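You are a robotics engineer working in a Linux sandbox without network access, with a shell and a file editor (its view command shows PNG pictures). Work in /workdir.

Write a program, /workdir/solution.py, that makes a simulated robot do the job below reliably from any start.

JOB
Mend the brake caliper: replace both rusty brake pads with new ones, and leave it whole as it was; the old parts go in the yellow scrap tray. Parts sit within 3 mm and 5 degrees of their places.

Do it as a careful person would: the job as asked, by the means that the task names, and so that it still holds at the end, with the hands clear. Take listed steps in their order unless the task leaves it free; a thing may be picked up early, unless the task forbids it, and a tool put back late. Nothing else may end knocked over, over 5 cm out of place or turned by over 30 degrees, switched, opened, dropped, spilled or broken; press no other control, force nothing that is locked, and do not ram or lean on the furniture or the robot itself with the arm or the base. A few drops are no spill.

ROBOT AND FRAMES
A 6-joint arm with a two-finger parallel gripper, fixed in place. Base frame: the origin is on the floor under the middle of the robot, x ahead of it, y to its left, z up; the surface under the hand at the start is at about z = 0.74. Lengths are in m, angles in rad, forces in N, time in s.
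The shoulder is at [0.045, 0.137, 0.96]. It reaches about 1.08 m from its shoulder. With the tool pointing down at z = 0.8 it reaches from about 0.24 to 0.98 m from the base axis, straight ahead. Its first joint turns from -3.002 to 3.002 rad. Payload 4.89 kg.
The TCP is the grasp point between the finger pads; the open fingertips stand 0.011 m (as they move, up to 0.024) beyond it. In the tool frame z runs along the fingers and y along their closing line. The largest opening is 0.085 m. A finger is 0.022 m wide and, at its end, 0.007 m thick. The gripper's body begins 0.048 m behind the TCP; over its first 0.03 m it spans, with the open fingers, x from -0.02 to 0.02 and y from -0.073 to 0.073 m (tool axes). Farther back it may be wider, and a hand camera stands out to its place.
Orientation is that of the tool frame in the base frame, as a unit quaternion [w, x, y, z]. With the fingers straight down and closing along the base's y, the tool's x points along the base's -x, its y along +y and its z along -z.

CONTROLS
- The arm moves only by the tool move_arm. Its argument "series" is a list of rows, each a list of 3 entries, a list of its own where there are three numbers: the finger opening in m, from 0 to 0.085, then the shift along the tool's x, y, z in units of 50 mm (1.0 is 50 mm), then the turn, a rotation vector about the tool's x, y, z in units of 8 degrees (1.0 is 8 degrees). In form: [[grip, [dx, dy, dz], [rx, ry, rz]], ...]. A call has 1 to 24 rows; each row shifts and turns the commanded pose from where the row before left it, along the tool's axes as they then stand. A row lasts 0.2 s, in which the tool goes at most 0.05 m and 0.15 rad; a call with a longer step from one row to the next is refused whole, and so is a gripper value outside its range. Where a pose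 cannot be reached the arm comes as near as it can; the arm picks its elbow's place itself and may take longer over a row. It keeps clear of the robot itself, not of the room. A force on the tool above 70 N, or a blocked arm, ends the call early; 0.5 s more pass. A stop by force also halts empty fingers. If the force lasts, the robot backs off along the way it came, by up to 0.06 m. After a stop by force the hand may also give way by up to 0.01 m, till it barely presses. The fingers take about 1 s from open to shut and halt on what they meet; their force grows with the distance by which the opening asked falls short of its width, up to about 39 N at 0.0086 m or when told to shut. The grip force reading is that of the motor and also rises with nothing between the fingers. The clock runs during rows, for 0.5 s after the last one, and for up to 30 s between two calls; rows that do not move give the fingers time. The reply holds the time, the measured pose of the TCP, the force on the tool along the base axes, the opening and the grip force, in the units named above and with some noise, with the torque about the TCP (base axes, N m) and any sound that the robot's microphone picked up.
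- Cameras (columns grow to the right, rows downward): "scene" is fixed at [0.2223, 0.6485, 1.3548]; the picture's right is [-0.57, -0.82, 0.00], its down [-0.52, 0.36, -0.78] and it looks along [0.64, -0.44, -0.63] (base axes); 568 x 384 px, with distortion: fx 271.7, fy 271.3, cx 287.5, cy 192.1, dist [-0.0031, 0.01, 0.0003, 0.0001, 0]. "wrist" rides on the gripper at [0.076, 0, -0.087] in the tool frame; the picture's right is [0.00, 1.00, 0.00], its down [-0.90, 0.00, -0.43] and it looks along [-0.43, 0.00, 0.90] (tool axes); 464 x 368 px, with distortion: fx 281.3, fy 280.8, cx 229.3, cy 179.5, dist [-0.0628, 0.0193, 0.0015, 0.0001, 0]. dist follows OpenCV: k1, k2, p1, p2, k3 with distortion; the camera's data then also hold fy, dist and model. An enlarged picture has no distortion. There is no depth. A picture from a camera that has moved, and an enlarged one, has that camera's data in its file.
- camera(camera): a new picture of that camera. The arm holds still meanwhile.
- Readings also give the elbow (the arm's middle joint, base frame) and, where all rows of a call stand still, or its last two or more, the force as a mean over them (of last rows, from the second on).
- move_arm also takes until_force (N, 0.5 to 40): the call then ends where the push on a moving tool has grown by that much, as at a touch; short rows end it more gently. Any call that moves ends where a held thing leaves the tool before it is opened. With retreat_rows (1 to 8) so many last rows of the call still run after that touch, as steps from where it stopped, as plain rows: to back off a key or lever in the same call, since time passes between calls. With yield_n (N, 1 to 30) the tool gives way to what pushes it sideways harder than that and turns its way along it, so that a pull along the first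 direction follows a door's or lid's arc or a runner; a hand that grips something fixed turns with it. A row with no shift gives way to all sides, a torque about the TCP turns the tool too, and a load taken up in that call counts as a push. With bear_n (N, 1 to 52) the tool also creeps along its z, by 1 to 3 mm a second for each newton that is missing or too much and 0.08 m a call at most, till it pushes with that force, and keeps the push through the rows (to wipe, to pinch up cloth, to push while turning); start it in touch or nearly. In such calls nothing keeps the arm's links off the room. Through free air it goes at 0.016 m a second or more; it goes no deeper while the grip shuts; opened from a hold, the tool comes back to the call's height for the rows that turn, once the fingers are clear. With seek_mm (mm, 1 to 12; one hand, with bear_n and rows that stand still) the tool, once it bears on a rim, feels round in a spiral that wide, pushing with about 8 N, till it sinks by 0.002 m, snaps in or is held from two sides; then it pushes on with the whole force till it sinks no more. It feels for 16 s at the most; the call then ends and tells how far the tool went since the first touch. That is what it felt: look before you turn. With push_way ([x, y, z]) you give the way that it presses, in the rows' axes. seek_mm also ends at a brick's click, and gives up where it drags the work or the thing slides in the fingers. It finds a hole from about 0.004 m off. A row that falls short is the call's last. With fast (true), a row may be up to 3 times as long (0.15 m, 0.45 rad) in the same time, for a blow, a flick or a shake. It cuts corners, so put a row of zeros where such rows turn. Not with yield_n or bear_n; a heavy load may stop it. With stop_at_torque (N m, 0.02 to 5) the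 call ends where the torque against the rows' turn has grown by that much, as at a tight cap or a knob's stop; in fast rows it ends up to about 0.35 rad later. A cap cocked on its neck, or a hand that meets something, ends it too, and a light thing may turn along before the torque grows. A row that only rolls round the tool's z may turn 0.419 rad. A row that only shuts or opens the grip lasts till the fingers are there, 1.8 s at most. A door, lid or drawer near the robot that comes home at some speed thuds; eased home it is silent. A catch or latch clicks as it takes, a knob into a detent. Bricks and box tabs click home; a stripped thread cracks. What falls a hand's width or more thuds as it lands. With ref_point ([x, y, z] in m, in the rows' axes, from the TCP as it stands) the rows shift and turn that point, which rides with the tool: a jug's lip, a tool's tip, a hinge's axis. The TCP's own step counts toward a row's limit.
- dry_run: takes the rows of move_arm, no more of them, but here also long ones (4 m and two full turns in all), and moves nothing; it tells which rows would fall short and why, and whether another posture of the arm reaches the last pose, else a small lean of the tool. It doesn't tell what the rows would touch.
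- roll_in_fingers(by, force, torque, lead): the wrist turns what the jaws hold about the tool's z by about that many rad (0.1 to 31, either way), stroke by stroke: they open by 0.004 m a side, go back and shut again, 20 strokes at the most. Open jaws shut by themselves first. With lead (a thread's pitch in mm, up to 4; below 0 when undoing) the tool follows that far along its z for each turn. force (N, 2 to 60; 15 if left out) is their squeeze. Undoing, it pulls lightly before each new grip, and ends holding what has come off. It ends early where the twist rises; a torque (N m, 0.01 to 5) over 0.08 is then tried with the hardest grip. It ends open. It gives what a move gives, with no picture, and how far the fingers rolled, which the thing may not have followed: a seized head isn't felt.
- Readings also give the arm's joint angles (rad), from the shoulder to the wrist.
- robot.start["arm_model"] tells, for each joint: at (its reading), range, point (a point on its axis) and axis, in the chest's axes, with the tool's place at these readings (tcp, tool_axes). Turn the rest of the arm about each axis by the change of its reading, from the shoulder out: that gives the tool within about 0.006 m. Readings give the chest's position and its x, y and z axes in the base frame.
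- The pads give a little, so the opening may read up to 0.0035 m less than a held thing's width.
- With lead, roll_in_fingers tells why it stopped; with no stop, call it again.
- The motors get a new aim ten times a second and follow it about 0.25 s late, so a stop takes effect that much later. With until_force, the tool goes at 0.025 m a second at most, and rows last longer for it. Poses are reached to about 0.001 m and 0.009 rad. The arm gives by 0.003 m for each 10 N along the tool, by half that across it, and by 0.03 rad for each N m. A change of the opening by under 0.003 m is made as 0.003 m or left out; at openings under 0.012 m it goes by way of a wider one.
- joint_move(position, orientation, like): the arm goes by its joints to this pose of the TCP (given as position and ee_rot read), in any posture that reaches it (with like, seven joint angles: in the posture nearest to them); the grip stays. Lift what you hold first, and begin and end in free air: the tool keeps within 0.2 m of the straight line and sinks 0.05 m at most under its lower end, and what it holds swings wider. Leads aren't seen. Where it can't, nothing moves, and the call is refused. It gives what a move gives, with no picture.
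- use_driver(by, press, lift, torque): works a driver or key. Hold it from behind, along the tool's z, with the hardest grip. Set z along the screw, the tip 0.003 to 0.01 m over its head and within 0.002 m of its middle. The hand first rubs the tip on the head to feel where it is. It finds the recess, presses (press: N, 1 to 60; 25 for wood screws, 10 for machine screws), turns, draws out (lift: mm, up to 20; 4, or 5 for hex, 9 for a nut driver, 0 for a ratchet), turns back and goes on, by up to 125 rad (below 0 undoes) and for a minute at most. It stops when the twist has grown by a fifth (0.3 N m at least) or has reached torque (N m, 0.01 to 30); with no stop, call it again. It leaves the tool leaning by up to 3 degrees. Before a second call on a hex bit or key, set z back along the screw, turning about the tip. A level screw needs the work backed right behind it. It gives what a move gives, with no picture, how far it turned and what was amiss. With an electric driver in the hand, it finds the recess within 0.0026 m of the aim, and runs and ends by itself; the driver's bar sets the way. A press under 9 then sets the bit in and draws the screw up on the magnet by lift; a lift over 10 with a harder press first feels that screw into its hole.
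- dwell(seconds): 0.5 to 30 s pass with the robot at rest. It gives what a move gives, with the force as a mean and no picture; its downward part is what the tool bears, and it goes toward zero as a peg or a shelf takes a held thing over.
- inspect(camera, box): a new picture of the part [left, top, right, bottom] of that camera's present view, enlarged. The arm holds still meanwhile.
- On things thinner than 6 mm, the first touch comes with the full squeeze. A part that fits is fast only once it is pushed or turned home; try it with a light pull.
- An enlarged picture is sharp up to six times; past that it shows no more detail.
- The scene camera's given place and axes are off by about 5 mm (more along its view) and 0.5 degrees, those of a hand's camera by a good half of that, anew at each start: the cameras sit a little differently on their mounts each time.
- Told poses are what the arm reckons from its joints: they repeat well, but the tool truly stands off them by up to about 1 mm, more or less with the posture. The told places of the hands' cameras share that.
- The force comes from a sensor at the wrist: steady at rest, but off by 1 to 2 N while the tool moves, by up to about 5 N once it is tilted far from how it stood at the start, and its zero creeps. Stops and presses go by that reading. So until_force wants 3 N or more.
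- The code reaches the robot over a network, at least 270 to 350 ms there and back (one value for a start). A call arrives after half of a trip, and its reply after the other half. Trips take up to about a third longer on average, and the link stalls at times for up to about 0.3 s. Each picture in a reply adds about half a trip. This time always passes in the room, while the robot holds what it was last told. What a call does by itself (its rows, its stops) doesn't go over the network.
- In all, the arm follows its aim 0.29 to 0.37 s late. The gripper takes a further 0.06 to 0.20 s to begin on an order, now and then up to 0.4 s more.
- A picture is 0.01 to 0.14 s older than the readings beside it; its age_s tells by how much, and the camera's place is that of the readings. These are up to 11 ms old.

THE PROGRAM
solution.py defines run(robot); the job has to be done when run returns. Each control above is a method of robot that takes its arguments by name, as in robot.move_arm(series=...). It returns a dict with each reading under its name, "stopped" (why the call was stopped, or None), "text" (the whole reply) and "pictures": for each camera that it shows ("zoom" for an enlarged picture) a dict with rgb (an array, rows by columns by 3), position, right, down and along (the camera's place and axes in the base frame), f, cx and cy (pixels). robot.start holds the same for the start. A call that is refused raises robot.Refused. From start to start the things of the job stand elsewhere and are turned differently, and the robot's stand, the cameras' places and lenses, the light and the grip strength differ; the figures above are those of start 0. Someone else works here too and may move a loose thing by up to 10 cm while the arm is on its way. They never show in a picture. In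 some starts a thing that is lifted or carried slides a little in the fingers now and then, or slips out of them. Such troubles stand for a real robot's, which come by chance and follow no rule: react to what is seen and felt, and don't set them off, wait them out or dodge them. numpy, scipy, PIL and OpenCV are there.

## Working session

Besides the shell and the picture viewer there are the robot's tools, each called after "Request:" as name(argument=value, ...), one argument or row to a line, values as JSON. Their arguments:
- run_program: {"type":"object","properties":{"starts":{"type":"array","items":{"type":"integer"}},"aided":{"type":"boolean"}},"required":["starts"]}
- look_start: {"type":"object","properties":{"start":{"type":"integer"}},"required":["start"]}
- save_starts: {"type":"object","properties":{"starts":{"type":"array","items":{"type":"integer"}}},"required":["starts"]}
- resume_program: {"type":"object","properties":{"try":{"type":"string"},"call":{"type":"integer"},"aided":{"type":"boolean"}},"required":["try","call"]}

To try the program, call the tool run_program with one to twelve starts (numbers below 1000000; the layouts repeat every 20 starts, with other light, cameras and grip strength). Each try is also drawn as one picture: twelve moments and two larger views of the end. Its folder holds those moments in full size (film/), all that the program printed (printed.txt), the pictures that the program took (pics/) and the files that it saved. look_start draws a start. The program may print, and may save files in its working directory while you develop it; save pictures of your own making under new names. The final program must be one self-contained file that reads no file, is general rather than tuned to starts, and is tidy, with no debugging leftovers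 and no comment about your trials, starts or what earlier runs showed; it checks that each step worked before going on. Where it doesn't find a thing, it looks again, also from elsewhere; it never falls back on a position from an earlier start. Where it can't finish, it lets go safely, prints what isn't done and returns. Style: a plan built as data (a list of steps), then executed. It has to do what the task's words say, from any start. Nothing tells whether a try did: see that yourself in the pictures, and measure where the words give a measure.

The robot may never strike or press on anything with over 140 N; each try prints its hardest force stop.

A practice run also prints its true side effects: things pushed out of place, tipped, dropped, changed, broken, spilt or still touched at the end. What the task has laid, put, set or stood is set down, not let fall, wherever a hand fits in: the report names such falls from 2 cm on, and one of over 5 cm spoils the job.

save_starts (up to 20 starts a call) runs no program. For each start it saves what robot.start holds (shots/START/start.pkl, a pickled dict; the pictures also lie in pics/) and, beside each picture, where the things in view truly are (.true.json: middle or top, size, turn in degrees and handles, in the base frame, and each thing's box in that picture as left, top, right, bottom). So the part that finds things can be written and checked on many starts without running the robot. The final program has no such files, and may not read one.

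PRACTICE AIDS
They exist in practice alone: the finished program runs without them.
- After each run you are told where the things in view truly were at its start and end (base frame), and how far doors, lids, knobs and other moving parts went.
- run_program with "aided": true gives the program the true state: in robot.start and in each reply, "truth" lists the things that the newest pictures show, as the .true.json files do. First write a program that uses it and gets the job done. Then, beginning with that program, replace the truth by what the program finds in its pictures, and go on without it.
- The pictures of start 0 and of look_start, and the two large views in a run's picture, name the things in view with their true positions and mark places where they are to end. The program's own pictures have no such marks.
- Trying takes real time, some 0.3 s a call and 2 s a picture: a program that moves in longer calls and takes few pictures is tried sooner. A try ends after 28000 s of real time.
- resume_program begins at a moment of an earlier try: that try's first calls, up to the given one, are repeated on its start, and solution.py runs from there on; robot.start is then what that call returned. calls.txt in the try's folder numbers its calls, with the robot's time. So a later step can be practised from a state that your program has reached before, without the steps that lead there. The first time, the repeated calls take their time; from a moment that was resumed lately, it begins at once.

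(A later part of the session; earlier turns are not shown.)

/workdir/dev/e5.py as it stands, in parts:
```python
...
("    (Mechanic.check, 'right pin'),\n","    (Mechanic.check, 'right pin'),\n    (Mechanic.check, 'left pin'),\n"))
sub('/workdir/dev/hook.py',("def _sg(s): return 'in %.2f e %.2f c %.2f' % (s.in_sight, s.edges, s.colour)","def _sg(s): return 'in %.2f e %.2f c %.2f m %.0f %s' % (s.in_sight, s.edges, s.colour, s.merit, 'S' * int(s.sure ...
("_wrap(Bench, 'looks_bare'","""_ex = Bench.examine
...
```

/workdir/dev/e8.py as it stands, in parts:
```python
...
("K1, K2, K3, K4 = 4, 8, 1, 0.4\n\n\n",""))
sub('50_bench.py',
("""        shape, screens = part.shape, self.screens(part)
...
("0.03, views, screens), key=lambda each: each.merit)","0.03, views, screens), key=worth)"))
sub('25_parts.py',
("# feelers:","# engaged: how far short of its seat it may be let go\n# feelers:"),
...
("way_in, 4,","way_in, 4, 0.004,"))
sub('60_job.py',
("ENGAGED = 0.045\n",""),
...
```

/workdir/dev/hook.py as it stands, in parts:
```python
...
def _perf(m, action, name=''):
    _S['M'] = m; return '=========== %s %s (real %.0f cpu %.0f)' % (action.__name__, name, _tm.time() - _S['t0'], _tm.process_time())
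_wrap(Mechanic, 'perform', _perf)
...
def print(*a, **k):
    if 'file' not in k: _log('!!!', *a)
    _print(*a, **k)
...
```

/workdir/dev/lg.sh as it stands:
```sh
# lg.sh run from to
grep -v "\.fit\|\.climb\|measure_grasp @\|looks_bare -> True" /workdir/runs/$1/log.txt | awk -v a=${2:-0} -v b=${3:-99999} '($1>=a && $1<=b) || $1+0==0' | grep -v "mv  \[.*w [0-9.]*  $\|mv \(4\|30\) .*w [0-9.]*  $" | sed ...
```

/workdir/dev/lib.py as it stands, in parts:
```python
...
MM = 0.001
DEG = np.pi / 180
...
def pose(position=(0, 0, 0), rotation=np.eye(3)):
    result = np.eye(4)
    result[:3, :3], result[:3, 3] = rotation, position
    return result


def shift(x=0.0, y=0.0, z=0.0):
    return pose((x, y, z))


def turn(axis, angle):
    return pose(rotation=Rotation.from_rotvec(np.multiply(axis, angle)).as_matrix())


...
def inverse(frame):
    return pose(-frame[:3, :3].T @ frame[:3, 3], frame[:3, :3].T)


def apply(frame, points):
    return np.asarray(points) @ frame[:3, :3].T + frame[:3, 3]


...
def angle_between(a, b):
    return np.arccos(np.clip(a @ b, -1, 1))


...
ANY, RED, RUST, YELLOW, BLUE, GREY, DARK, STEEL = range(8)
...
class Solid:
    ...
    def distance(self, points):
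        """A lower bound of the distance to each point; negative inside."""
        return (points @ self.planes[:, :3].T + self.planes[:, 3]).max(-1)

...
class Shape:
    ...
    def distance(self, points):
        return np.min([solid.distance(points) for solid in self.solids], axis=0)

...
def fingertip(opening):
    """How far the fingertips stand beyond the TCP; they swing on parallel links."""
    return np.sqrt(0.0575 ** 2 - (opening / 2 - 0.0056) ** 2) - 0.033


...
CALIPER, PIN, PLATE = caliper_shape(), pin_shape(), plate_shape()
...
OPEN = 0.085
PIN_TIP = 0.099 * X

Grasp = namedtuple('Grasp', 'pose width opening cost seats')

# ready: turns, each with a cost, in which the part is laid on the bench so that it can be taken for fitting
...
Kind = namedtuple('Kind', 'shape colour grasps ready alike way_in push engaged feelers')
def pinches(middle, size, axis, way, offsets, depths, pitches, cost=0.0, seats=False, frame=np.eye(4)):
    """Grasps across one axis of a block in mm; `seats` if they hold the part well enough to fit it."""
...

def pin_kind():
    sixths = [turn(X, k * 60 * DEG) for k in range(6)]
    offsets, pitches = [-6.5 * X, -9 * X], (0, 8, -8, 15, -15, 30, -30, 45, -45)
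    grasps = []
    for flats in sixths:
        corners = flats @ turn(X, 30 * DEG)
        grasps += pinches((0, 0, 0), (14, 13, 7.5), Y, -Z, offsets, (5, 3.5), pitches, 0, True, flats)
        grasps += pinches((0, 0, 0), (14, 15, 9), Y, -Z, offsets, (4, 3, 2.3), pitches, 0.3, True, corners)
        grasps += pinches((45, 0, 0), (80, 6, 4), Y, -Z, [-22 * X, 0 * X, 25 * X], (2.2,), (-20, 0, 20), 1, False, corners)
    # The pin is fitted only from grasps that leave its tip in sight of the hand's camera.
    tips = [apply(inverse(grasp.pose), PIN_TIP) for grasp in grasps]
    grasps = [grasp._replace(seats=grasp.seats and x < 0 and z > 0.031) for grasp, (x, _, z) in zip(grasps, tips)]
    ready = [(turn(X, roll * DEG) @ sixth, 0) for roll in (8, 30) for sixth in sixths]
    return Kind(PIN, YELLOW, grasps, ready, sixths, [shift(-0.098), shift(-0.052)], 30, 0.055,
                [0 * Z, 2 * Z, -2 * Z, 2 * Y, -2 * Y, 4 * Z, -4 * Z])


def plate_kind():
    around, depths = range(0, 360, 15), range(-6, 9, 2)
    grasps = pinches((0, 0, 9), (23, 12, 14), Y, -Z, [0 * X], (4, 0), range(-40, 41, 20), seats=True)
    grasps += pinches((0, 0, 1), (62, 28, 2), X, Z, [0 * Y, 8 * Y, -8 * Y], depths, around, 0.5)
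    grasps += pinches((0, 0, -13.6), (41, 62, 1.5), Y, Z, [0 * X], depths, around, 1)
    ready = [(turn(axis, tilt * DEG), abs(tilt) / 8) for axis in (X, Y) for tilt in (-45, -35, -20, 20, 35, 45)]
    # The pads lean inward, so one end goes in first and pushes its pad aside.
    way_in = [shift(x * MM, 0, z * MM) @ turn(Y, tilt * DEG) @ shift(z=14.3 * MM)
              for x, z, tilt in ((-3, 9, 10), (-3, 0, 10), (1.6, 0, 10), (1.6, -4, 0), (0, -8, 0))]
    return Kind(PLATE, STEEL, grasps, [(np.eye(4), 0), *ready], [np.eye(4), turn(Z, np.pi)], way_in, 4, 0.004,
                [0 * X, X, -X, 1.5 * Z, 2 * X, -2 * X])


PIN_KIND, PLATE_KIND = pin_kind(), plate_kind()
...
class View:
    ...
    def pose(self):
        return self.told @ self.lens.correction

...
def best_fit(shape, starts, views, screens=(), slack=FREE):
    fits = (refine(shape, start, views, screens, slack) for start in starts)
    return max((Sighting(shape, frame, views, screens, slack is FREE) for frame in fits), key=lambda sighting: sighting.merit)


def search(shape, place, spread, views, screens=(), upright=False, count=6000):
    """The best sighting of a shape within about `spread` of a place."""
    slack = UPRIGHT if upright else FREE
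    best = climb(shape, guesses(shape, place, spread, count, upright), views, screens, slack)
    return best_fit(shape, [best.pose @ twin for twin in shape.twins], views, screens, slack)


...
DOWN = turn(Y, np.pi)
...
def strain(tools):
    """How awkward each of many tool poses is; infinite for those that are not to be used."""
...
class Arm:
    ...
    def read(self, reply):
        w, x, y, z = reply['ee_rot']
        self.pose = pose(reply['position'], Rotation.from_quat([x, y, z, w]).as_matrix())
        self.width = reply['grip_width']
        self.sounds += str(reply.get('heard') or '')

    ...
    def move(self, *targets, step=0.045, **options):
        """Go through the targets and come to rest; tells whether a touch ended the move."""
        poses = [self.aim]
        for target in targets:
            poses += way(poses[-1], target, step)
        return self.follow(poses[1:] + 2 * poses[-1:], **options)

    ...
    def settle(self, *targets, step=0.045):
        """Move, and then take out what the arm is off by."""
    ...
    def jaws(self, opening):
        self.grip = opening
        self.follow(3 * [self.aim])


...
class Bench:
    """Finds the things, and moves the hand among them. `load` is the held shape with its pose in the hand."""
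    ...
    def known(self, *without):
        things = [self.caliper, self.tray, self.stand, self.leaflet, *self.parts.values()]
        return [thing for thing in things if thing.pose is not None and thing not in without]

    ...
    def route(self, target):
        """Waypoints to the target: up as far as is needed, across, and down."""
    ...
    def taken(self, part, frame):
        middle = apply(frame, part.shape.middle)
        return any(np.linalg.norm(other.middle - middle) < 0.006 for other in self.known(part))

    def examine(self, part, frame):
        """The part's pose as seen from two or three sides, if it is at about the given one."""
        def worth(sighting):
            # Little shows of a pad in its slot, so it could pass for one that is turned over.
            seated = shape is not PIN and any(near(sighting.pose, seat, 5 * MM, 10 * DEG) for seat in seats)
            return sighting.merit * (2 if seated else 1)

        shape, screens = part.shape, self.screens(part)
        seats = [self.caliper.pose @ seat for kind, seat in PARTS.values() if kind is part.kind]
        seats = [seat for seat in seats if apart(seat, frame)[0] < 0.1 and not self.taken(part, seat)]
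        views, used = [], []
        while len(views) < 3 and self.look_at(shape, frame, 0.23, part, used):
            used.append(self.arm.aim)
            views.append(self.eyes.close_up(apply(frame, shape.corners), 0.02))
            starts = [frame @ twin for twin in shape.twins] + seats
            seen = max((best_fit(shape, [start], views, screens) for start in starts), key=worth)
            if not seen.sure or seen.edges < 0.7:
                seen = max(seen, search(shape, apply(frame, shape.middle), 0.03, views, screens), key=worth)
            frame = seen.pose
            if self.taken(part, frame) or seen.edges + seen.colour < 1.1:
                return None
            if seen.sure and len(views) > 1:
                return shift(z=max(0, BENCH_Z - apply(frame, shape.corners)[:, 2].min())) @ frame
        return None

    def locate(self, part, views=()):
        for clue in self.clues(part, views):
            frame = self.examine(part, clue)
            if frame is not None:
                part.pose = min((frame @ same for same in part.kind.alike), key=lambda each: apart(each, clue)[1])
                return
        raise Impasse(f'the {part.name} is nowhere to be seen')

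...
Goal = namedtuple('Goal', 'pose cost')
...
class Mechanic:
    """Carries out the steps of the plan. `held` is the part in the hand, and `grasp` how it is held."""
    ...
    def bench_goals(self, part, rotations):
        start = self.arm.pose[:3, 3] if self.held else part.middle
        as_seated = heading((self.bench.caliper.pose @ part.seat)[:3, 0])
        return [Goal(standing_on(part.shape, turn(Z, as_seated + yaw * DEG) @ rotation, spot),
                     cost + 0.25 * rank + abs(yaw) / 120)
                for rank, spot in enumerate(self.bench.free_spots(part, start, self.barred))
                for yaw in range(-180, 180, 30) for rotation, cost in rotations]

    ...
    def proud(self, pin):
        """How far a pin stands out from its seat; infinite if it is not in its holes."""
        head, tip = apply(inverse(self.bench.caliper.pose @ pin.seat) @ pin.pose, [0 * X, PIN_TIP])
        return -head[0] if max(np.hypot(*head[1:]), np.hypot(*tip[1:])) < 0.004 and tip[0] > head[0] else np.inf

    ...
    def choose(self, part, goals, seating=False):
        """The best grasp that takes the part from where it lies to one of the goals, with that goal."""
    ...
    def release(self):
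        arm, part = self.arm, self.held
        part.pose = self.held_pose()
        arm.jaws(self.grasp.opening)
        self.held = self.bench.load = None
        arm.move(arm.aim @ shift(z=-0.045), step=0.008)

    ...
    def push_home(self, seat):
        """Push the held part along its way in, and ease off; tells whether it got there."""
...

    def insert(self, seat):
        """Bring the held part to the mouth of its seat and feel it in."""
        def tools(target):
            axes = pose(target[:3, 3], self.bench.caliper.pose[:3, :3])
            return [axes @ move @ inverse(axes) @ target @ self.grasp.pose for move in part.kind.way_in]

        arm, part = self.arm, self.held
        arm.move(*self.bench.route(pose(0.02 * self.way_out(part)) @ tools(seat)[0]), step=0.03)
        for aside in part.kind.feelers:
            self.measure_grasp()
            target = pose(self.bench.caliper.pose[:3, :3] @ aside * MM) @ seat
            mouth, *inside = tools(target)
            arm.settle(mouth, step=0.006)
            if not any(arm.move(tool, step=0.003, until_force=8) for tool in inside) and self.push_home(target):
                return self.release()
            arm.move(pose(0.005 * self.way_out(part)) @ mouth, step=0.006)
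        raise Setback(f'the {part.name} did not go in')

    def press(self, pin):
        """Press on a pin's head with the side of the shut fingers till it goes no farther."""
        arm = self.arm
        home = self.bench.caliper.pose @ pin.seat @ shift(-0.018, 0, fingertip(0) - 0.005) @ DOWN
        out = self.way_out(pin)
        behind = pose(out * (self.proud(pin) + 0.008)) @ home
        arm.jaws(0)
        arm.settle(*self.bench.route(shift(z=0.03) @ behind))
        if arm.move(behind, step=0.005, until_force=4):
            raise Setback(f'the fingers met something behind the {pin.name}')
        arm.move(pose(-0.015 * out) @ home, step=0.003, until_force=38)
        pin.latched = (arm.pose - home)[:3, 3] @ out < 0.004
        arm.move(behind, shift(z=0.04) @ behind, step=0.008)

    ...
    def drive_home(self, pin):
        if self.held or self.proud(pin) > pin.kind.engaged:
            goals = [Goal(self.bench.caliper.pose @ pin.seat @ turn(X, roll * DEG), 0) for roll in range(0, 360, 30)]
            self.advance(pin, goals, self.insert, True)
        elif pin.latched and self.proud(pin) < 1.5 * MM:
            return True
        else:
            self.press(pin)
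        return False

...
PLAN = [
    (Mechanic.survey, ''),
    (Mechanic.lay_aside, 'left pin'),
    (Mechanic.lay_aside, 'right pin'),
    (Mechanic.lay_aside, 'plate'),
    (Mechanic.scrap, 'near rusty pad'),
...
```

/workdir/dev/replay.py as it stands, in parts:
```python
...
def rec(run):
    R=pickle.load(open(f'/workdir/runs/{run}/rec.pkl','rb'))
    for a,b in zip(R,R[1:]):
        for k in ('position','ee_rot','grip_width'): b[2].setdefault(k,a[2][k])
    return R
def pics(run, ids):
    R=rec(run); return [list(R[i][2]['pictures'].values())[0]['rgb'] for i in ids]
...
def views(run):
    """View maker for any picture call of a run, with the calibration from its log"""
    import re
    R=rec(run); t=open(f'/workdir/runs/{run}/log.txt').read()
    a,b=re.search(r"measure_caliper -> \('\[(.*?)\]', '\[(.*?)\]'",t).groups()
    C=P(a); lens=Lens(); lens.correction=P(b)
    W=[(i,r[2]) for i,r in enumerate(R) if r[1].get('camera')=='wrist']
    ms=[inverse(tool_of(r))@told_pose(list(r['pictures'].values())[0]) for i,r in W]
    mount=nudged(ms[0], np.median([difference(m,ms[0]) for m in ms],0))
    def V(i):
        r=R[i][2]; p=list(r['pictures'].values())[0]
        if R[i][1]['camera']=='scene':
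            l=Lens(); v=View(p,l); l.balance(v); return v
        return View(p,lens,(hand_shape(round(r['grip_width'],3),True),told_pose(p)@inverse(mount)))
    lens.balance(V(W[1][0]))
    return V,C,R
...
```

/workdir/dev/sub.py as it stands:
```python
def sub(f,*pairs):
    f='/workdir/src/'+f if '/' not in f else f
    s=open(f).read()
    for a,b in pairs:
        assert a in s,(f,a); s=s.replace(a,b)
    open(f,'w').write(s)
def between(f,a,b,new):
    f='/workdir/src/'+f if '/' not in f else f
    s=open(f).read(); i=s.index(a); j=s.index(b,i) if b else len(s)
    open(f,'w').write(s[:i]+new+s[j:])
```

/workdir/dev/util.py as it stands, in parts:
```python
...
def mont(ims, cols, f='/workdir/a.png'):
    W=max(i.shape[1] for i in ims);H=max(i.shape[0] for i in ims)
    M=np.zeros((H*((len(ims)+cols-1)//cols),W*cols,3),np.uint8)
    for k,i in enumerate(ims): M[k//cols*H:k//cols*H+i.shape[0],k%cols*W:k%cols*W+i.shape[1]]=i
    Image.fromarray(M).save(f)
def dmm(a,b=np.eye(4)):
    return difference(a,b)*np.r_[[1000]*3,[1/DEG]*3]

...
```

View /workdir/runs/011_start17/film.png

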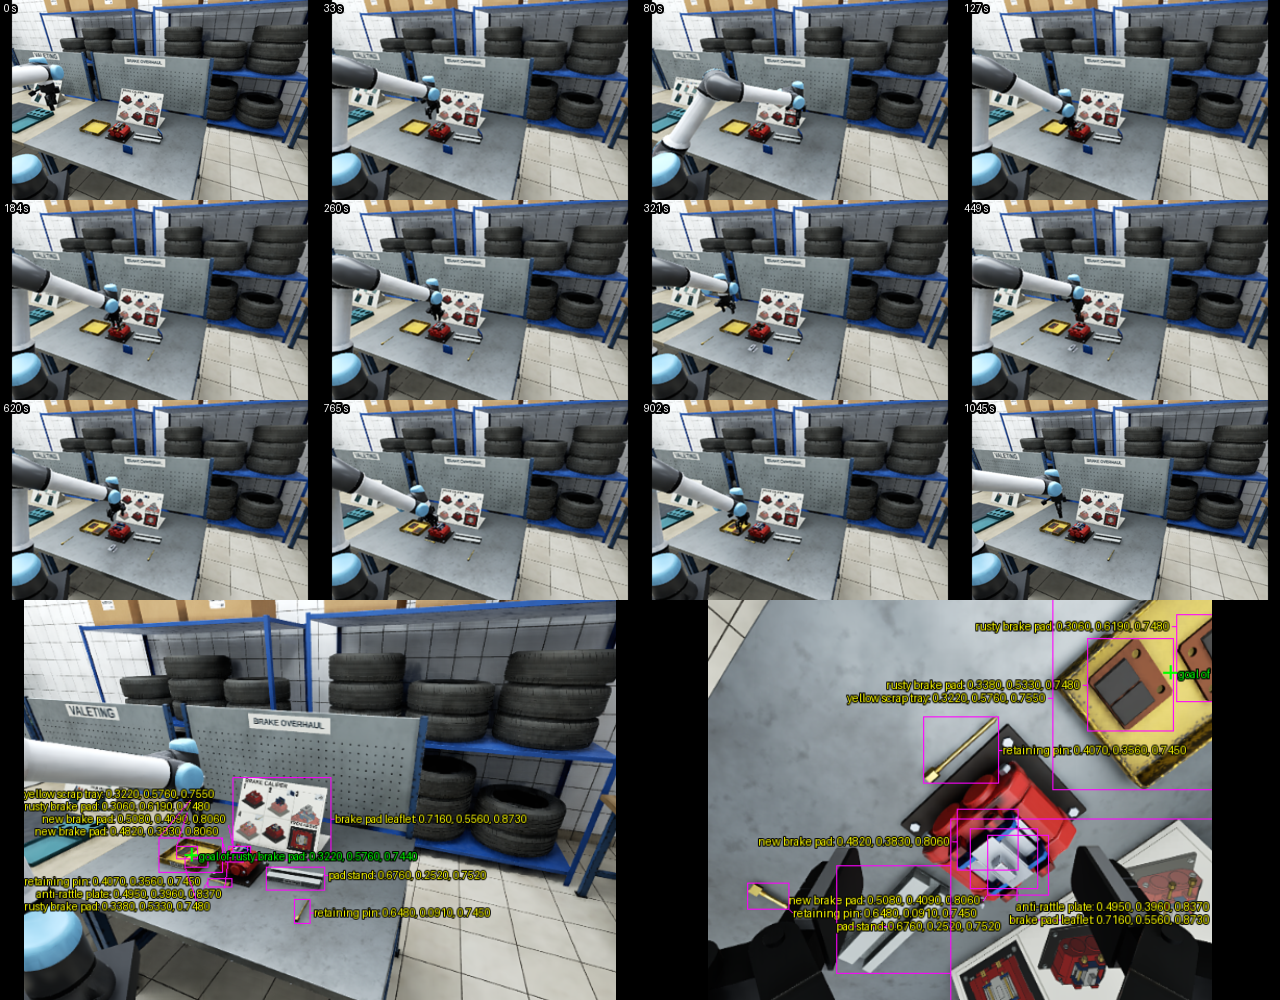

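```bash
cd /workdir/dev && for r in 011_start7 011_start15 010_start16; do echo == $r; sh lg.sh $r | grep -B3 -A7 -m1 "left the tool" | cut -c1-150; done; echo; sh lg.sh 011_start14 335 371 | cut -c1-150;  grep "mv" ../runs/011_start17/log.txt | awk '$1>=341 && $1<=363' | sed 's/  */ /g' | cut -c1-120
```

```text
== 011_start7
 179 364 locate -> ('far rusty pad', '[24.5 -0.2 66.2 -0.5 0.2 89.9]', 'err [0.3 -0.6 0.4] y90.0 t0')
 182 369 .search [3.6 250.0 -0.2 -0.0 -0.1 -179.8] in 0.87 e 0.67 c 0.99 m 125 S
 184 369 choose -> ('w5 o20 [0.0 0.0 37.4 180.0 0.0 0.0] c0.8', 'tilt 1 45', '[23.7 205.0 27.6 -0.1 68.8 -166.1]')
 194 401 mv 30 [24.3 0.2 153.2] F [-0.0 0.1 -0.1] w 0.0 row 11: the held thing left the tool; t 
 194 401 !!! scrap far rusty pad: stopped in row 11: the held thing left the tool
 198 405 .search [24.5 -10.1 56.5 115.1 -115.7 22.0] in 0.58 e 0.89 c 0.90 m 24 
 201 412 locate -> ('far rusty pad', '[24.7 0.4 65.8 -0.4 -0.4 90.0]', 'err [0.5 -1.0 -0.1] y90.0 t0')
 204 417 .search [5.3 249.5 -1.0 -0.1 0.0 -180.0] in 0.87 e 0.74 c 0.99 m 143 S
 206 417 choose -> ('w5 o20 [0.0 0.0 37.4 180.0 0.0 0.0] c0.8', 'tilt 0 45', '[25.3 204.4 27.6 0.0 68.9 -166.3]')
 220 459 measure_grasp -> slid [-0.0 0.1 1.0 0.3 0.1 0.0] err [0.9 1.5 -0.6] y-180.0 t45
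 223 468 mv 3 [24.4 177.1 53.7] F [-0.2 1.3 0.2] w 4.8 row 14
== 011_start15
 389 778 locate -> ('left pin', '[-237.5 -83.2 6.8 30.2 2.2 0.1]', 'err [0.5 -0.2 0.1] y-46.0 t88')
 395 778 choose -> ('w15 o30 [-8.9 -0.0 21.7 3.1 -166.4 44.6] c1.9', 'tilt 6 8', '[-50.0 24.0 87.0 30.0 0.0 -0.0]')
 408 806 measure_grasp -> slid [-0.8 0.3 0.3 1.4 -0.3 0.2] err [1.5 0.5 -0.1] y-46.0 t90
 413 818 mv 8 [-128.3 23.7 107.2] F [-0.3 -0.8 -0.9] w 0.0 row 12: the held thing left the tool; t 
 413 818 !!! drive_home left pin: stopped in row 12: the held thing left the tool
 418 824 .search [-106.6 37.9 -10.2 28.4 -3.8 1.1] in 0.49 e 0.63 c 0.95 m 5 
 421 831 .search [-120.8 25.8 73.7 -107.2 -3.0 -8.7] in 0.78 e 0.74 c 0.86 m 96 S
 421 831 locate -> ('left pin', '[-120.8 25.8 73.7 12.6 -7.8 -1.5]', 'err [0.3 -0.7 -1.2] y124.0 t99')
 427 831 choose -> ('w13 o28 [-8.9 0.0 20.7 -0.0 -172.0 -0.0] c1.6', 'tilt 20 8', '[-50.0 24.0 87.0 0.0 0.0 0.0]')
 439 862 measure_grasp -> slid [-1.1 0.5 0.0 -0.8 -1.0 -0.2] err [2.3 0.4 -0.9] y135.0 t90
 444 875 mv 8 [-114.1 24.1 105.5] F [-3.4 -0.5 -0.6] w 12.9 
== 010_start16
 103 215 perform =========== lay_aside plate (real 197 cpu 45)
 109 226 locate -> ('plate', '[0.1 -0.1 96.3 -0.2 0.6 0.2]', 'err [0.2 -1.0 0.2] y-135.0 t0')
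 111 226 choose -> ('w12 o27 [0.0 0.0 29.5 0.0 180.0 0.0] c0.9', 'tilt 1 0', '[-170.0 280.0 14.3 -0.0 0.0 -0.0]')
 120 249 mv [-170.4 279.9 104.4] F [0.6 0.1 1.0] w 0.0 row 16: the held thing left the tool; t thud
 120 249 !!! lay_aside plate: stopped in row 16: the held thing left the tool
 124 254 .search [-206.2 280.3 11.8 -0.2 -1.0 94.6] in 0.70 e 0.91 c 1.00 m 181 S
 127 260 locate -> ('plate', '[-206.9 280.2 13.9 0.1 0.1 -85.5]', 'err [0.1 -0.1 -0.2] y-40.0 t0')
 127 260 perform =========== scrap near rusty pad (real 228 cpu 49)
 134 274 locate -> ('near rusty pad', '[-23.5 0.3 65.8 1.2 -0.8 -90.1]', 'err [1.1 0.0 -0.1] y-135.0 t0')
 137 279 .search [6.7 249.7 -1.1 0.0 0.1 -0.0] in 0.86 e 0.73 c 1.00 m 140 S
 142 279 choose -> ('w5 o20 [0.0 0.0 41.4 180.0 0.0 0.0] c0.8', 'tilt 1 45', '[26.8 296.6 27.5 0.0 -68.8 166.3]')

 337 703 locate -> ('right pin', '[-214.3 -243.0 6.5 31.3 2.0 0.6]', 'err [0.4 -0.1 0.4] y-45.0 t88')
 343 703 choose -> ('w15 o30 [-8.9 -0.0 21.7 3.1 -166.4 44.6] c1.9', 'tilt 6 8', '[-50.0 -24.0 87.0 30.0 -0.0 0.0]')
 354 731 mv 30 [-225.4 -242.6 28.4] F [-0.4 -0.4 1.8] w 12.8 row 2: the force on the tool passed its 
 354 731 !!! drive_home right pin: stopped in row 2: the force on the tool passed its limit at 70 N (the readings are from after the stop)
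 360 738 measure_grasp -> slid [-0.3 0.1 0.7 3.3 -2.1 -0.5] err [0.8 -0.2 -0.8] y-44.0 t92
 363 748 mv 3 [-268.2 -241.7 28.4] F [-0.8 0.5 1.1] w 12.8 row 12
 363 748 release [-256.8 -240.3 7.0 30.1 0.2 0.3]
 371 761 locate -> ('right pin', '[-256.8 -241.5 7.9 43.1 3.5 -0.4]', 'err [0.2 1.3 0.6] y-45.0 t88')
 347 724 mv 4 [-248.6 336.4 27.9] F [0.3 0.3 0.5] w 29.7 
 348 726 mv [-248.7 336.5 28.0] F [0.2 0.2 0.6] w 29.7 
 352 732 mv [-248.6 337.4 27.6] F [-0.1 0.3 0.4] w 14.9 
 353 735 mv 30 [-248.4 337.1 47.9] F [0.2 0.1 -0.8] w 13.2 
 359 752 mv 8 [-113.8 -19.0 107.2] F [-0.5 1.3 -0.5] w 12.9 
 360 758 mv 30 [-57.3 -20.1 103.7] F [-25.3 -2.3 -3.2] w 12.9 
 362 763 mv [-58.3 -20.1 104.4] F [-0.4 1.1 -0.5] w 29.7 
```

```bash
cd /workdir/dev && export OMP_NUM_THREADS=1 && cat > e9.py <<'E'
from sub import *
between('25_parts.py','def pin_kind','def plate_kind','''def pin_kind():
    sixths, pitches = [turn(X, k * 60 * DEG) for k in range(6)], (0, 8, -8, 15, -15, 30, -30, 45, -45)
    grasps = []
    for flats in sixths:
        grasps += pinches((0, 0, 0), (14, 13, 7.5), Y, -Z, [-6.5 * X, -9 * X], (5, 3.5), pitches, 0, True, flats)
    for roll, depth in itertools.product(ROLLS, (4, 3, 2)):
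        for offsets, extra, seats in (([0 * X], 0, True), ([-7 * X, 22 * X, 48 * X], 0.5, False)):
            grasps += pinches((28, 0, 0), (120, 6, 4), Y, -Z, offsets, [depth], (0, 20, -20),
                              2.2 - depth / 2 + extra, seats, roll)
    # The pin is fitted only from grasps that leave its tip in sight of the hand's camera.
    tips = [apply(inverse(grasp.pose), PIN_TIP) for grasp in grasps]
    grasps = [grasp._replace(seats=grasp.seats and x < 0 and z + 0.65 * x > -0.037)
              for grasp, (x, _, z) in zip(grasps, tips)]
    ready = [(turn(X, roll * DEG) @ sixth, 0) for roll in (8, 30) for sixth in sixths]
    way_in = [shift(PIN_STARTED - 0.098), shift(PIN_STARTED - 0.052)]
    return Kind(PIN, YELLOW, grasps, ready, sixths, way_in, 20, 0.018,
                [0 * Z, 2 * Z, -2 * Z, 2 * Y, -2 * Y, 4 * Z, -4 * Z])


''')
sub('25_parts.py',("PIN_TIP = 0.099 * X\n","""PIN_TIP = 0.099 * X
PIN_STARTED = 0.037  # how far a pin still stands out when the fingers let go of it, to press it home
ROLLS = [turn(X, roll * DEG) for roll in range(0, 360, 10)]
"""))
sub('50_bench.py',
("""        return any(np.linalg.norm(other.middle - middle) < 0.006 for other in self.known(part))
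""","""        return any(np.linalg.norm(other.middle - middle) < 0.006
                   or other.shape.distance(apply(inverse(other.pose), middle)) < -MM
                   for other in self.known(part) if other.kind)
"""),
("""        views, used = [], []
""","""        if shape is PIN:
            seats = [seat @ shift(-proud) for seat in seats for proud in np.arange(0, 0.08, 0.0075)]
        views, used = [], []
"""),
("""            starts = [frame @ twin for twin in shape.twins] + seats
            seen = max((best_fit(shape, [start], views, screens) for start in starts), key=worth)
""","""            seen = max((best_fit(shape, [start], views, screens) for start in [frame, *seats]), key=worth)
            seen = max((best_fit(shape, [seen.pose @ twin], views, screens) for twin in shape.twins), key=worth)
"""))
sub('60_job.py',
("""            if not any(arm.move(tool, step=0.003, until_force=8) for tool in inside) and self.push_home(target):
                return self.release()
""","""            if (not any(arm.move(tool, step=0.003, until_force=8) for tool in inside) and self.push_home(target)
                    and (part.kind is not PIN_KIND or self.feels_captive())):
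                return self.release()
"""),
("    def insert(self, seat):",'''    def feels_captive(self):
        """Whether the held part meets something when it is moved a little to the side."""
        arm, start = self.arm, self.arm.aim
        touched = any(arm.move(start @ shift(y=side * 0.004), step=0.0007, until_force=4) for side in (1, -1))
        arm.move(start, step=0.002)
        return touched

    def insert(self, seat):'''),
("""        pin.latched = (arm.pose - home)[:3, 3] @ out < 0.004
""","""        short = (arm.pose - home)[:3, 3] @ out
        pin.pose, pin.latched = pose(out * (max(short, 0) - self.proud(pin))) @ pin.pose, short < 0.004
"""),
("""        if self.held or self.proud(pin) > pin.kind.engaged:
            goals = [Goal(self.bench.caliper.pose @ pin.seat @ turn(X, roll * DEG), 0) for roll in range(0, 360, 30)]
""","""        if self.held or self.proud(pin) > PIN_STARTED + pin.kind.engaged:
            goals = [Goal(self.bench.caliper.pose @ pin.seat @ shift(-PIN_STARTED) @ roll, 0) for roll in ROLLS]
"""))
sub('/workdir/dev/hook.py',
("""    _S['M'] = m; return""","""    _S['rec'][0][1].setdefault('steps', []).append(dict(call=_S['n'], step=(action.__name__, name), poses={t.name: t.pose for t in m.bench.known()}, corr=m.eyes.lens.correction, gain=m.eyes.lens.gain, mount=m.eyes.mount))
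    _S['M'] = m; return"""))
E
python e9.py
cat > resume.py <<'E'
"""resume.py RUN 'action name' [extra.py] [nsteps]: builds a solution.py that resumes at the start of that step; prints the call number"""
from replay import *
import re
run,step=sys.argv[1:3]
V,C,R=views(run); t=open(f'/workdir/runs/{run}/log.txt').read()
call=int(re.search(r'(\d+) +\d+ +perform =+ '+step,t).group(1))
st=[s for s in R[0][1].get('steps',[]) if s['call']==call]
if st: st=st[-1]
else:
    e=[e for e in R[0][1]['examine'] if e['first']>=call][0]; v=V(e['last'])
    st=dict(poses=e['poses'],corr=v.lens.correction,gain=v.lens.gain,mount=inverse(v.hand[1])@v.told)
k=[f'{a.__name__} {n}' for a,n in PLAN].index(step)
n=int(sys.argv[4]) if len(sys.argv)>4 else 99
code=open('lib.py').read()+open('hook.py').read()+f'''
PLAN[:] = PLAN[{k}:{k+n}]
_init = Mechanic.__init__
def _i2(m, robot):
    _init(m, robot); b = m.bench
    m.eyes.lens.correction = np.array({st['corr'].tolist()}); m.eyes.lens.gain = np.array({st['gain'].tolist()})
    m.eyes.mount = np.array({st['mount'].tolist()}); m.eyes.mounts = [m.eyes.mount] * 20
    P = { {a:p.tolist() for a,p in st['poses'].items()} }
    for t in [b.caliper, b.tray, b.stand, b.leaflet, *b.parts.values()]:
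        if t.name in P: t.pose = np.array(P[t.name])
    _S['M'] = m
Mechanic.__init__ = _i2
_r2 = run
def run(robot):
    robot.start.update(robot.dwell(seconds=0.5)); _r2(robot)
'''
if len(sys.argv)>3 and sys.argv[3]!='-': code+=open(sys.argv[3]).read()
open('/workdir/solution.py','w').write(code); print('call',call)
os.system(f"grep -n '' /workdir/runs/{run}/calls.txt | sed -n '{call},{call+2}p' | cut -c1-100")
E
cat > t10.py <<'E'
from replay import *
from types import SimpleNamespace as NS
def mech(poses):
    m=Mechanic.__new__(Mechanic); m.arm=NS(reaches=lambda *t:np.isfinite(strain(np.array(t))).all(),pose=np.eye(4),aim=np.eye(4)); m.bench=Bench(m.arm,None); m.held=None; m.barred=[]
    b=m.bench
    for t in [b.caliper, b.tray, b.stand, b.leaflet, *b.parts.values()]: t.pose=poses.get(t.name)
    return m
if __name__=='__main__':
  R=rec('011_start17')
  for c in (335,381):
    e=[e for e in R[0][1]['examine'] if e['first']>=c][0]; m=mech(e['poses']); p=m.bench.parts['right pin']; C=m.bench.caliper.pose
    goals=[Goal(C@p.seat@shift(-PIN_STARTED)@r,0) for r in ROLLS]
    for g,s in ((goals,True),(m.bench_goals(p,p.kind.ready),False)):
        t=time.time(); r=m.choose(p,g,s); print(c,r and (r[0].width,r[0].opening,dmm(inverse(r[0].pose)),angle_between((p.pose@r[0].pose)[:3,2],-Z)/DEG),time.time()-t)
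E
time python t10.py; python resume.py 011_start17 'drive_home right pin'
```

```text
335 (np.float64(0.013000000000000001), np.float64(0.022), array([  -6.36,    0.  ,   27.36,   -0.  , -135.  ,   -0.  ]), np.float64(52.10399018639612)) 2.274026870727539
335 None 18.472493410110474
381 None 0.3134267330169678
381 (np.float64(0.006), np.float64(0.015), array([ 21.  ,   0.  ,  22.44,   0.  ,  61.56, 169.14]), np.float64(12.382066755874828)) 1.696711778640747
329:329 694.5 s inspect
330:330 695.4 s dry_run
331:331 699.4 s move_arm
call 329
real	0m25.237s
user	0m24.716s
sys	0m0.338s
```

```bash
cd /workdir/dev && export OMP_NUM_THREADS=1 && sed -i 's/(335,381)/(329,)/' t10.py && python t10.py && python resume.py 011_start17 'drive_home right pin'
```

```text
329 (np.float64(0.006), np.float64(0.021), array([ 28.  ,   0.  ,  20.44,   0.  , 173.87, -46.59]), np.float64(2.209331560926909)) 0.263946533203125
329 (np.float64(0.006), np.float64(0.021), array([ 28.  ,   0.  ,  20.44,   0.  , 173.87, -46.59]), np.float64(2.209331560926909)) 0.1836392879486084
329:329 694.5 s inspect
330:330 695.4 s dry_run
331:331 699.4 s move_arm
call 329
```

Request:
resume_program(
  try="011_start17",
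  call=329,
  aided=true,
)

```text
start 17: the program ran to its end; ended at 1071 s after 168 calls; force stops 0; side effects: none; picture: runs/012_start17/film.png
truly, at the start (base frame, m): new brake pad middle [0.514, 0.182, 0.769], turned -46.0 degrees; new brake pad middle [0.774, 0.245, 0.769], turned 91.0 degrees; anti-rattle plate middle [0.495, 0.396, 0.837], turned -45.0 degrees; retaining pin middle [0.475, 0.41, 0.827], turned -45.0 degrees; retaining pin middle [0.509, 0.376, 0.827], turned -45.0 degrees; rusty brake pad middle [0.479, 0.38, 0.806], turned -45.0 degrees; rusty brake pad middle [0.511, 0.412, 0.806], turned 135.0 degrees; yellow scrap tray top [0.322, 0.576, 0.744], turned -45.0 degrees; yellow scrap tray middle [0.322, 0.576, 0.755], turned -45.0 degrees
truly, at the end (base frame, m): new brake pad middle [0.482, 0.383, 0.806], turned -45.0 degrees; new brake pad middle [0.508, 0.409, 0.806], turned 135.0 degrees; anti-rattle plate middle [0.495, 0.396, 0.837], turned -45.0 degrees; retaining pin middle [0.475, 0.41, 0.827], turned -45.0 degrees; retaining pin middle [0.509, 0.376, 0.827], turned -46.0 degrees; rusty brake pad middle [0.306, 0.619, 0.748], turned 44.0 degrees; rusty brake pad middle [0.338, 0.533, 0.748], turned -135.0 degrees; yellow scrap tray top [0.322, 0.576, 0.744], turned -45.0 degrees; brake pad leaflet middle [0.716, 0.556, 0.873], turned -45.0 degrees; pad stand middle [0.676, 0.252, 0.752], turned -38.0 degrees; yellow scrap tray middle [0.322, 0.576, 0.755], turned -45.0 degrees
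Both pads are replaced, and the caliper is whole again.
```

```bash
cd /workdir/dev && grep -v "\.fit\|measure_grasp @" ../runs/012_start17/log.txt | sed 's/: the force on the tool changed b//; s/  */ /g' | cut -c1-140 | grep -v "w 2[0-9]\.\| w 0.0 $"; python - <<'E'
from replay import *
import re
t=open('/workdir/runs/012_start17/log.txt').read()
ids=[int(a) for a in re.findall(r'(\d+) +\d+ +measure_grasp ->',t)]
mont(pics('012_start17',ids),len(ids))
E
```

```text
 1 0 perform =========== drive_home right pin (real 393 cpu 2)
 7 707 locate -> ('right pin', '[-237.1 337.1 7.1 29.9 2.6 0.8]', 'err [-0.2 0.4 0.0] y-45.0 t88')
 9 707 choose -> ('w6 o21 [28.0 0.0 20.4 0.0 173.9 -46.6] c1.5', 'tilt 2 0', '[-87.0 -24.0 87.0 30.0 0.0 0.0]')
 18 730 mv [-208.1 337.7 26.5] F [0.2 -0.1 0.6] w 5.9 
 19 732 mv 30 [-208.4 337.6 46.6] F [-0.1 0.1 -0.2] w 5.9 
 21 737 measure_grasp -> slid [0.1 0.3 0.8 -0.6 -0.7 -0.2] err [0.4 0.9 0.1] y-45.0 t90
 25 750 mv 8 [-74.6 -23.9 107.2] F [-4.4 -0.1 1.0] w 5.9 
 26 753 mv 20 [-56.2 -23.9 105.4] F [-18.6 0.2 0.4] w 5.9 
 28 757 mv 4 [-56.6 -23.3 106.2] F [-0.8 -0.3 0.0] w 5.9 row 5y 
 29 759 release [-85.1 -23.6 85.4 30.1 0.2 -0.2]
 37 775 locate -> ('right pin', '[-94.0 -23.5 86.4 29.8 -0.4 0.0]', 'err [-0.3 0.7 -0.3] y-45.0 t90')
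 37 775 press 44.0
 43 800 mv 38 [-67.6 -23.6 105.7] F [-6.1 -0.8 2.9] w 0.0 row 24 snap
 50 816 locate -> ('right pin', '[-50.2 -23.6 86.5 29.7 -0.8 -0.1]', 'err [-0.3 0.7 0.2] y-45.0 t91')
 50 816 perform =========== drive_home left pin (real 492 cpu 19)
 56 830 locate -> ('left pin', '[-154.5 -323.5 6.7 30.0 2.5 0.6]', 'err [0.2 1.2 -0.0] y-45.0 t88')
 58 830 choose -> ('w6 o21 [28.0 0.0 20.4 0.0 173.9 -46.6] c1.5', 'tilt 2 0', '[-87.0 24.0 87.0 30.0 0.0 0.0]')
 69 857 mv [-126.3 -322.7 26.1] F [0.5 -0.0 0.6] w 5.9 
 70 860 mv 30 [-126.3 -322.5 45.4] F [-0.4 0.1 -0.6] w 5.9 
 72 865 measure_grasp -> slid [-0.4 0.2 0.1 -1.3 0.7 -0.5] err [-0.2 1.0 -0.3] y-45.0 t90
 75 876 mv 8 [-74.9 24.0 108.0] F [-3.0 1.8 -0.2] w 5.9 
 76 879 mv 20 [-54.6 24.2 108.0] F [-11.5 1.0 -0.2] w 5.9 
 78 883 mv 4 [-54.7 24.8 107.9] F [0.1 -0.9 -2.4] w 5.9 row 6y 
 79 884 release [-82.0 24.6 86.9 30.1 0.0 -0.1]
 87 899 locate -> ('left pin', '[-82.0 24.6 87.6 31.7 0.0 -0.1]', 'err [0.2 0.8 0.6] y-45.0 t90')
 87 899 press 32.0
 93 921 mv 38 [-67.2 24.5 105.7] F [-5.4 -0.5 2.5] w 0.0 row 20 snap
 100 937 locate -> ('left pin', '[-49.8 24.5 86.3 31.1 -0.8 -0.3]', 'err [-0.1 0.5 -0.1] y-45.0 t90')
 100 937 perform =========== check plate (real 586 cpu 32)
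 106 949 locate -> ('plate', '[0.6 0.2 95.3 0.6 0.6 -0.1]', 'err [0.1 0.7 -0.9] y-45.0 t0')
 106 949 perform =========== check right pin (real 593 cpu 33)
 112 960 locate -> ('right pin', '[-50.1 -23.8 86.3 28.5 -0.6 -0.0]', 'err [-0.2 0.5 -0.2] y-45.0 t91')
 118 960 choose -> ('w13 o22 [-8.7 0.0 23.3 -0.0 -165.0 -0.0] c2.3', 'tilt 32 15', '[-50.0 -24.0 87.0 0.0 0.0 0.0]')
 127 987 mv [-64.3 -33.4 104.0] F [-0.2 -1.1 1.3] w 12.9 
 128 989 mv 20 [-61.5 -24.0 107.2] F [-20.2 -0.6 1.5] w 12.9 row 7y 
 129 991 release [-47.7 -23.4 86.6 0.8 1.2 -0.6]
 137 1007 locate -> ('right pin', '[-50.0 -23.0 86.8 3.9 0.3 -0.8]', 'err [-0.1 0.8 -0.4] y-46.0 t90')
 137 1007 perform =========== check left pin (real 638 cpu 45)
 143 1020 locate -> ('left pin', '[-49.5 24.5 86.2 31.1 -0.9 -0.3]', 'err [0.1 0.5 -0.2] y-45.0 t90')
 147 1020 choose -> ('w13 o22 [-8.7 0.0 23.3 11.0 -144.3 83.3] c2.3', 'tilt 33 15', '[-50.0 24.0 87.0 60.0 0.0 0.0]')
 156 1045 mv [-64.3 34.3 104.0] F [-0.1 2.2 -1.6] w 12.9 
 157 1048 mv 20 [-62.6 25.5 106.9] F [-1.2 2.3 1.2] w 12.9 row 6y 
 158 1049 release [-49.1 23.1 87.0 61.0 0.6 -0.4]
 166 1065 locate -> ('left pin', '[-50.2 23.3 87.2 59.4 0.7 0.6]', 'err [-0.6 0.4 -0.1] y-45.0 t90')
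 166 1065 !!! Both pads are replaced, and the caliper is whole again.
 167 1071 END real 683 cpu 56
```

View /workdir/a.png

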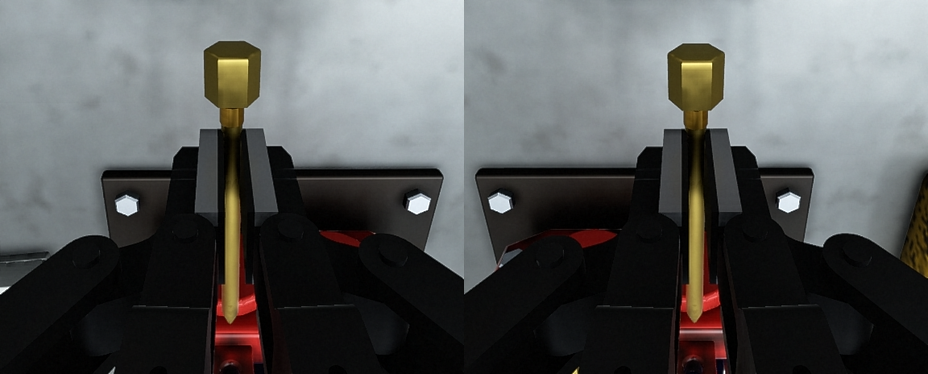

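```bash
cd /workdir/dev && grep "mv 30" ../runs/0{09,10,11}*/log.txt | grep "F \[-[1-9][0-9]" | sed 's/: the force on the tool changed b//; s/  */ /g; s/..\/runs\///; s/\/log.txt//' | cut -c1-120; python - <<'E'
from replay import *
import glob
for d in sorted(glob.glob('/workdir/runs/01[01]*')):
    R=rec(d.split('/')[-1]); g=[r[2]['gripper_force'] for r in R if r[0]=='move_arm' and .012<r[2]['grip_width']<.014]
    print(d.split('/')[-1],np.median(g),end='; ')
E
```

```text
010_start1: 619 1192 mv 30 [-59.7 -26.5 106.9] F [-24.7 0.3 6.0] w 13.3 snap
010_start16: 531 1079 mv 30 [-59.5 -23.6 106.0] F [-25.2 -0.1 4.4] w 6.1 
010_start2: 638 1319 mv 30 [-59.9 -24.2 106.0] F [-23.9 -1.8 3.3] w 14.8 snap
010_start2:1040 2132 mv 30 [-59.9 24.5 105.0] F [-27.1 -0.6 3.6] w 14.8 
010_start6: 530 1062 mv 30 [-59.6 -23.3 105.5] F [-25.4 -1.0 5.0] w 15.0 snap
010_start6: 872 1737 mv 30 [-59.6 24.2 106.1] F [-27.6 0.7 7.5] w 15.0 snap
010_start6: 909 1804 mv 30 [-60.0 -23.8 106.9] F [-26.0 -1.7 4.7] w 13.3 
010_start6: 938 1855 mv 30 [-59.9 24.3 106.8] F [-26.3 -0.4 3.6] w 13.3 
011_start14: 392 808 mv 30 [-56.0 -27.3 110.1] F [-21.9 -0.6 0.8] w 12.8 
011_start14: 548 1155 mv 30 [-56.9 -23.5 106.0] F [-23.1 -0.6 2.0] w 13.2 
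011_start14: 583 1217 mv 30 [-57.4 24.0 106.6] F [-22.9 -2.1 1.6] w 13.2 
011_start15: 445 881 mv 30 [-58.0 24.0 104.3] F [-29.5 -0.1 4.2] w 12.9 snap
011_start15: 484 945 mv 30 [-58.0 -24.4 105.4] F [-26.2 -3.3 1.9] w 13.2 
011_start17: 360 758 mv 30 [-57.3 -20.1 103.7] F [-25.3 -2.3 -3.2] w 12.9 
011_start7: 376 749 mv 30 [-56.8 -23.3 105.4] F [-16.9 -1.1 0.1] w 14.9 
011_start7: 430 861 mv 30 [-57.9 24.3 111.6] F [-23.1 0.8 11.2] w 12.7 snap
011_start7: 466 923 mv 30 [-59.2 -24.0 107.4] F [-22.4 0.9 4.2] w 13.2 
011_start7: 494 973 mv 30 [-58.1 24.1 105.6] F [-25.2 -0.1 2.3] w 12.7 
011_start8: 364 742 mv 30 [-55.6 -23.4 107.5] F [-25.7 2.1 5.2] w 12.7 snap
011_start8: 400 814 mv 30 [-55.9 23.8 107.6] F [-24.6 -0.7 5.0] w 12.7 snap
011_start9: 349 713 mv 30 [-55.3 -21.2 105.4] F [-25.1 -2.5 3.3] w 5.9 
011_start9: 409 840 mv 30 [-56.0 22.6 109.4] F [-24.6 1.3 1.6] w 12.8 snap
011_start9: 447 903 mv 30 [-57.8 -24.3 105.0] F [-25.3 -1.8 2.9] w 12.8 
010_start1 30.7; 010_start16 37.9; 010_start2 37.9; 010_start3 44.650000000000006; 010_start4 35.8; 010_start6 35.9; 011_start14 28.8; 011_start15 38.9; 011_start17 32.7; 011_start7 28.7; 011_start8 39.8; 011_start9 39.8; 
```

```bash
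cd /workdir/runs && for d in 009* 010* 011*; do echo -n "$d "; grep "measure_grasp ->" $d/log.txt | head -2 | python3 -c "
import sys,re
for l in sys.stdin:
    s=[float(x) for x in re.search(r'slid \[(.*?)\]',l).group(1).split()]; e=[float(x) for x in re.search(r'err \[(.*?)\]',l).group(1).split()]
    print('%.1f'%(-s[0]-e[0]),end=' ')
print()"; done
```

```text
009_start0 0.2 0.5 
009_start12 -0.5 1.5 
009_start5 0.9 0.7 
010_start1 0.8 -0.7 
010_start16 0.4 4.4 
010_start2 0.1 -0.1 
010_start3 -1.2 1.1 
010_start4 -0.1 -0.1 
010_start6 -0.8 0.0 
011_start14 0.7 3.7 
011_start15 -0.7 0.0 
011_start17 0.3 0.7 
011_start7 0.4 0.9 
011_start8 0.9 0.2 
011_start9 2.3 1.1 
```

```bash
cd /workdir/dev && export OMP_NUM_THREADS=1 && cat > x1.py <<'E'
def trial(m, part):
    arm = m.arm
    pts = {'right pin': [(0, 0, 0), (0.04, 0, 0)], 'near rusty pad': [(0, 0, 0)]}[part.name]
    for p in pts:
        C = m.bench.caliper.pose
        tool = pose(apply(part.pose, p) + (fingertip(0) + 0.015) * Z, (C @ DOWN)[:3, :3])
        arm.jaws(0); arm.settle(*m.bench.route(tool))
        arm.move(shift(z=-0.02) @ tool, step=0.0015, until_force=6)
        arm.move(pose(0.03 * C[:3, 1] if 'pin' in part.name else -0.02 * C[:3, 0]) @ arm.aim, step=0.003, until_force=25)
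        arm.move(shift(z=0.04) @ arm.aim)
        m.bench.locate(part)
    return True
PLAN[:] = [(trial, 'right pin'), (trial, 'near rusty pad')]
E
python resume.py 011_start17 'drive_home right pin' x1.py
```

```text
329:329 694.5 s inspect
330:330 695.4 s dry_run
331:331 699.4 s move_arm
call 329
```

Request:
resume_program(
  try="011_start17",
  call=329,
  aided=true,
)

```text
start 17: the program ran to its end; ended at 810 s after 54 calls; force stops 0; side effects: none; picture: runs/013_start17/film.png
truly, at the start (base frame, m): new brake pad middle [0.514, 0.182, 0.769], turned -46.0 degrees; new brake pad middle [0.774, 0.245, 0.769], turned 91.0 degrees; anti-rattle plate middle [0.495, 0.396, 0.837], turned -45.0 degrees; retaining pin middle [0.475, 0.41, 0.827], turned -45.0 degrees; retaining pin middle [0.509, 0.376, 0.827], turned -45.0 degrees; rusty brake pad middle [0.479, 0.38, 0.806], turned -45.0 degrees; rusty brake pad middle [0.511, 0.412, 0.806], turned 135.0 degrees; yellow scrap tray top [0.322, 0.576, 0.744], turned -45.0 degrees; yellow scrap tray middle [0.322, 0.576, 0.755], turned -45.0 degrees
truly, at the end (base frame, m): new brake pad middle [0.482, 0.383, 0.806], turned -45.0 degrees; new brake pad middle [0.508, 0.409, 0.806], turned 135.0 degrees; anti-rattle plate middle [0.495, 0.396, 0.837], turned -45.0 degrees; retaining pin middle [0.648, 0.091, 0.745], turned -45.0 degrees; retaining pin middle [0.106, 0.515, 0.745], turned 40.0 degrees; rusty brake pad middle [0.306, 0.619, 0.748], turned 44.0 degrees; rusty brake pad middle [0.338, 0.533, 0.748], turned -135.0 degrees; yellow scrap tray top [0.322, 0.576, 0.744], turned -45.0 degrees; yellow scrap tray middle [0.322, 0.576, 0.755], turned -45.0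 degrees
Both pads are replaced, and the caliper is whole again.
```

```bash
cd /workdir/dev && grep -v "\.fit\|measure_grasp @" ../runs/013_start17/log.txt | sed 's/: the force on the tool changed b//; s/  */ /g' | cut -c1-140
```

```text
 1 0 perform =========== trial right pin (real 1 cpu 2)
 7 707 locate -> ('right pin', '[-237.4 337.3 7.1 30.3 2.6 0.8]', 'err [-0.5 0.6 -0.0] y-45.0 t88')
 8 712 mv [-208.0 322.0 126.9] F [0.0 0.4 0.2] w 0.0 
 12 722 mv 6 [-237.8 337.2 36.9] F [0.1 0.1 1.1] w 0.0 row 10 
 13 726 mv 25 [-237.5 365.9 37.0] F [-0.4 -0.3 0.2] w 0.0 
 17 730 .search [-236.1 346.4 8.3 149.8 -2.5 -4.6] in 0.84 e 0.95 c 0.91 m 86 S
 20 737 locate -> ('right pin', '[-235.6 346.8 7.1 31.0 1.4 -3.3]', 'err [-0.2 -0.3 0.1] y-46.0 t88')
 21 742 mv [-184.2 320.6 127.9] F [-0.2 0.1 0.5] w 0.0 
 26 755 mv 6 [-196.2 345.2 32.4] F [0.4 -0.4 1.4] w 0.0 row 12 
 27 759 mv 25 [-195.9 374.3 32.7] F [0.0 -0.0 0.7] w 0.0 
 31 764 .search [-235.5 363.8 8.6 -90.2 6.2 -1.7] in 0.84 e 0.92 c 0.92 m 83 S
 34 771 locate -> ('right pin', '[-234.9 364.4 7.5 30.3 1.3 -5.6]', 'err [-0.4 0.6 0.0] y40.0 t88')
 34 771 perform =========== trial near rusty pad (real 53 cpu 10)
 40 782 locate -> ('near rusty pad', '[25.8 291.3 6.3 89.5 -0.4 -1.0]', 'err [-0.1 0.5 -0.6] y44.0 t90')
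 41 785 mv [2.5 297.4 128.9] F [0.6 -0.3 0.3] w 0.0 
 44 793 mv 6 [25.7 290.9 35.4] F [0.2 0.1 1.4] w 0.0 row 11 
 45 796 mv 25 [5.3 291.3 35.4] F [0.6 0.3 0.3] w 0.0 
 52 806 locate -> ('near rusty pad', '[25.9 291.1 5.7 90.3 -0.7 -0.7]', 'err [-0.0 0.3 -1.1] y44.0 t90')
 52 806 !!! Both pads are replaced, and the caliper is whole again.
 53 809 END real 77 cpu 13
```

```bash
cd /workdir/dev && export OMP_NUM_THREADS=1 && sed -i 's/        arm.move(pose(0.03 \* C/        arm.move(shift(z=-0.003) @ arm.aim)\n        arm.move(pose(0.03 * C/' x1.py && python resume.py 011_start17 'drive_home right pin' x1.py >/dev/null
```

```text
(no output)
```

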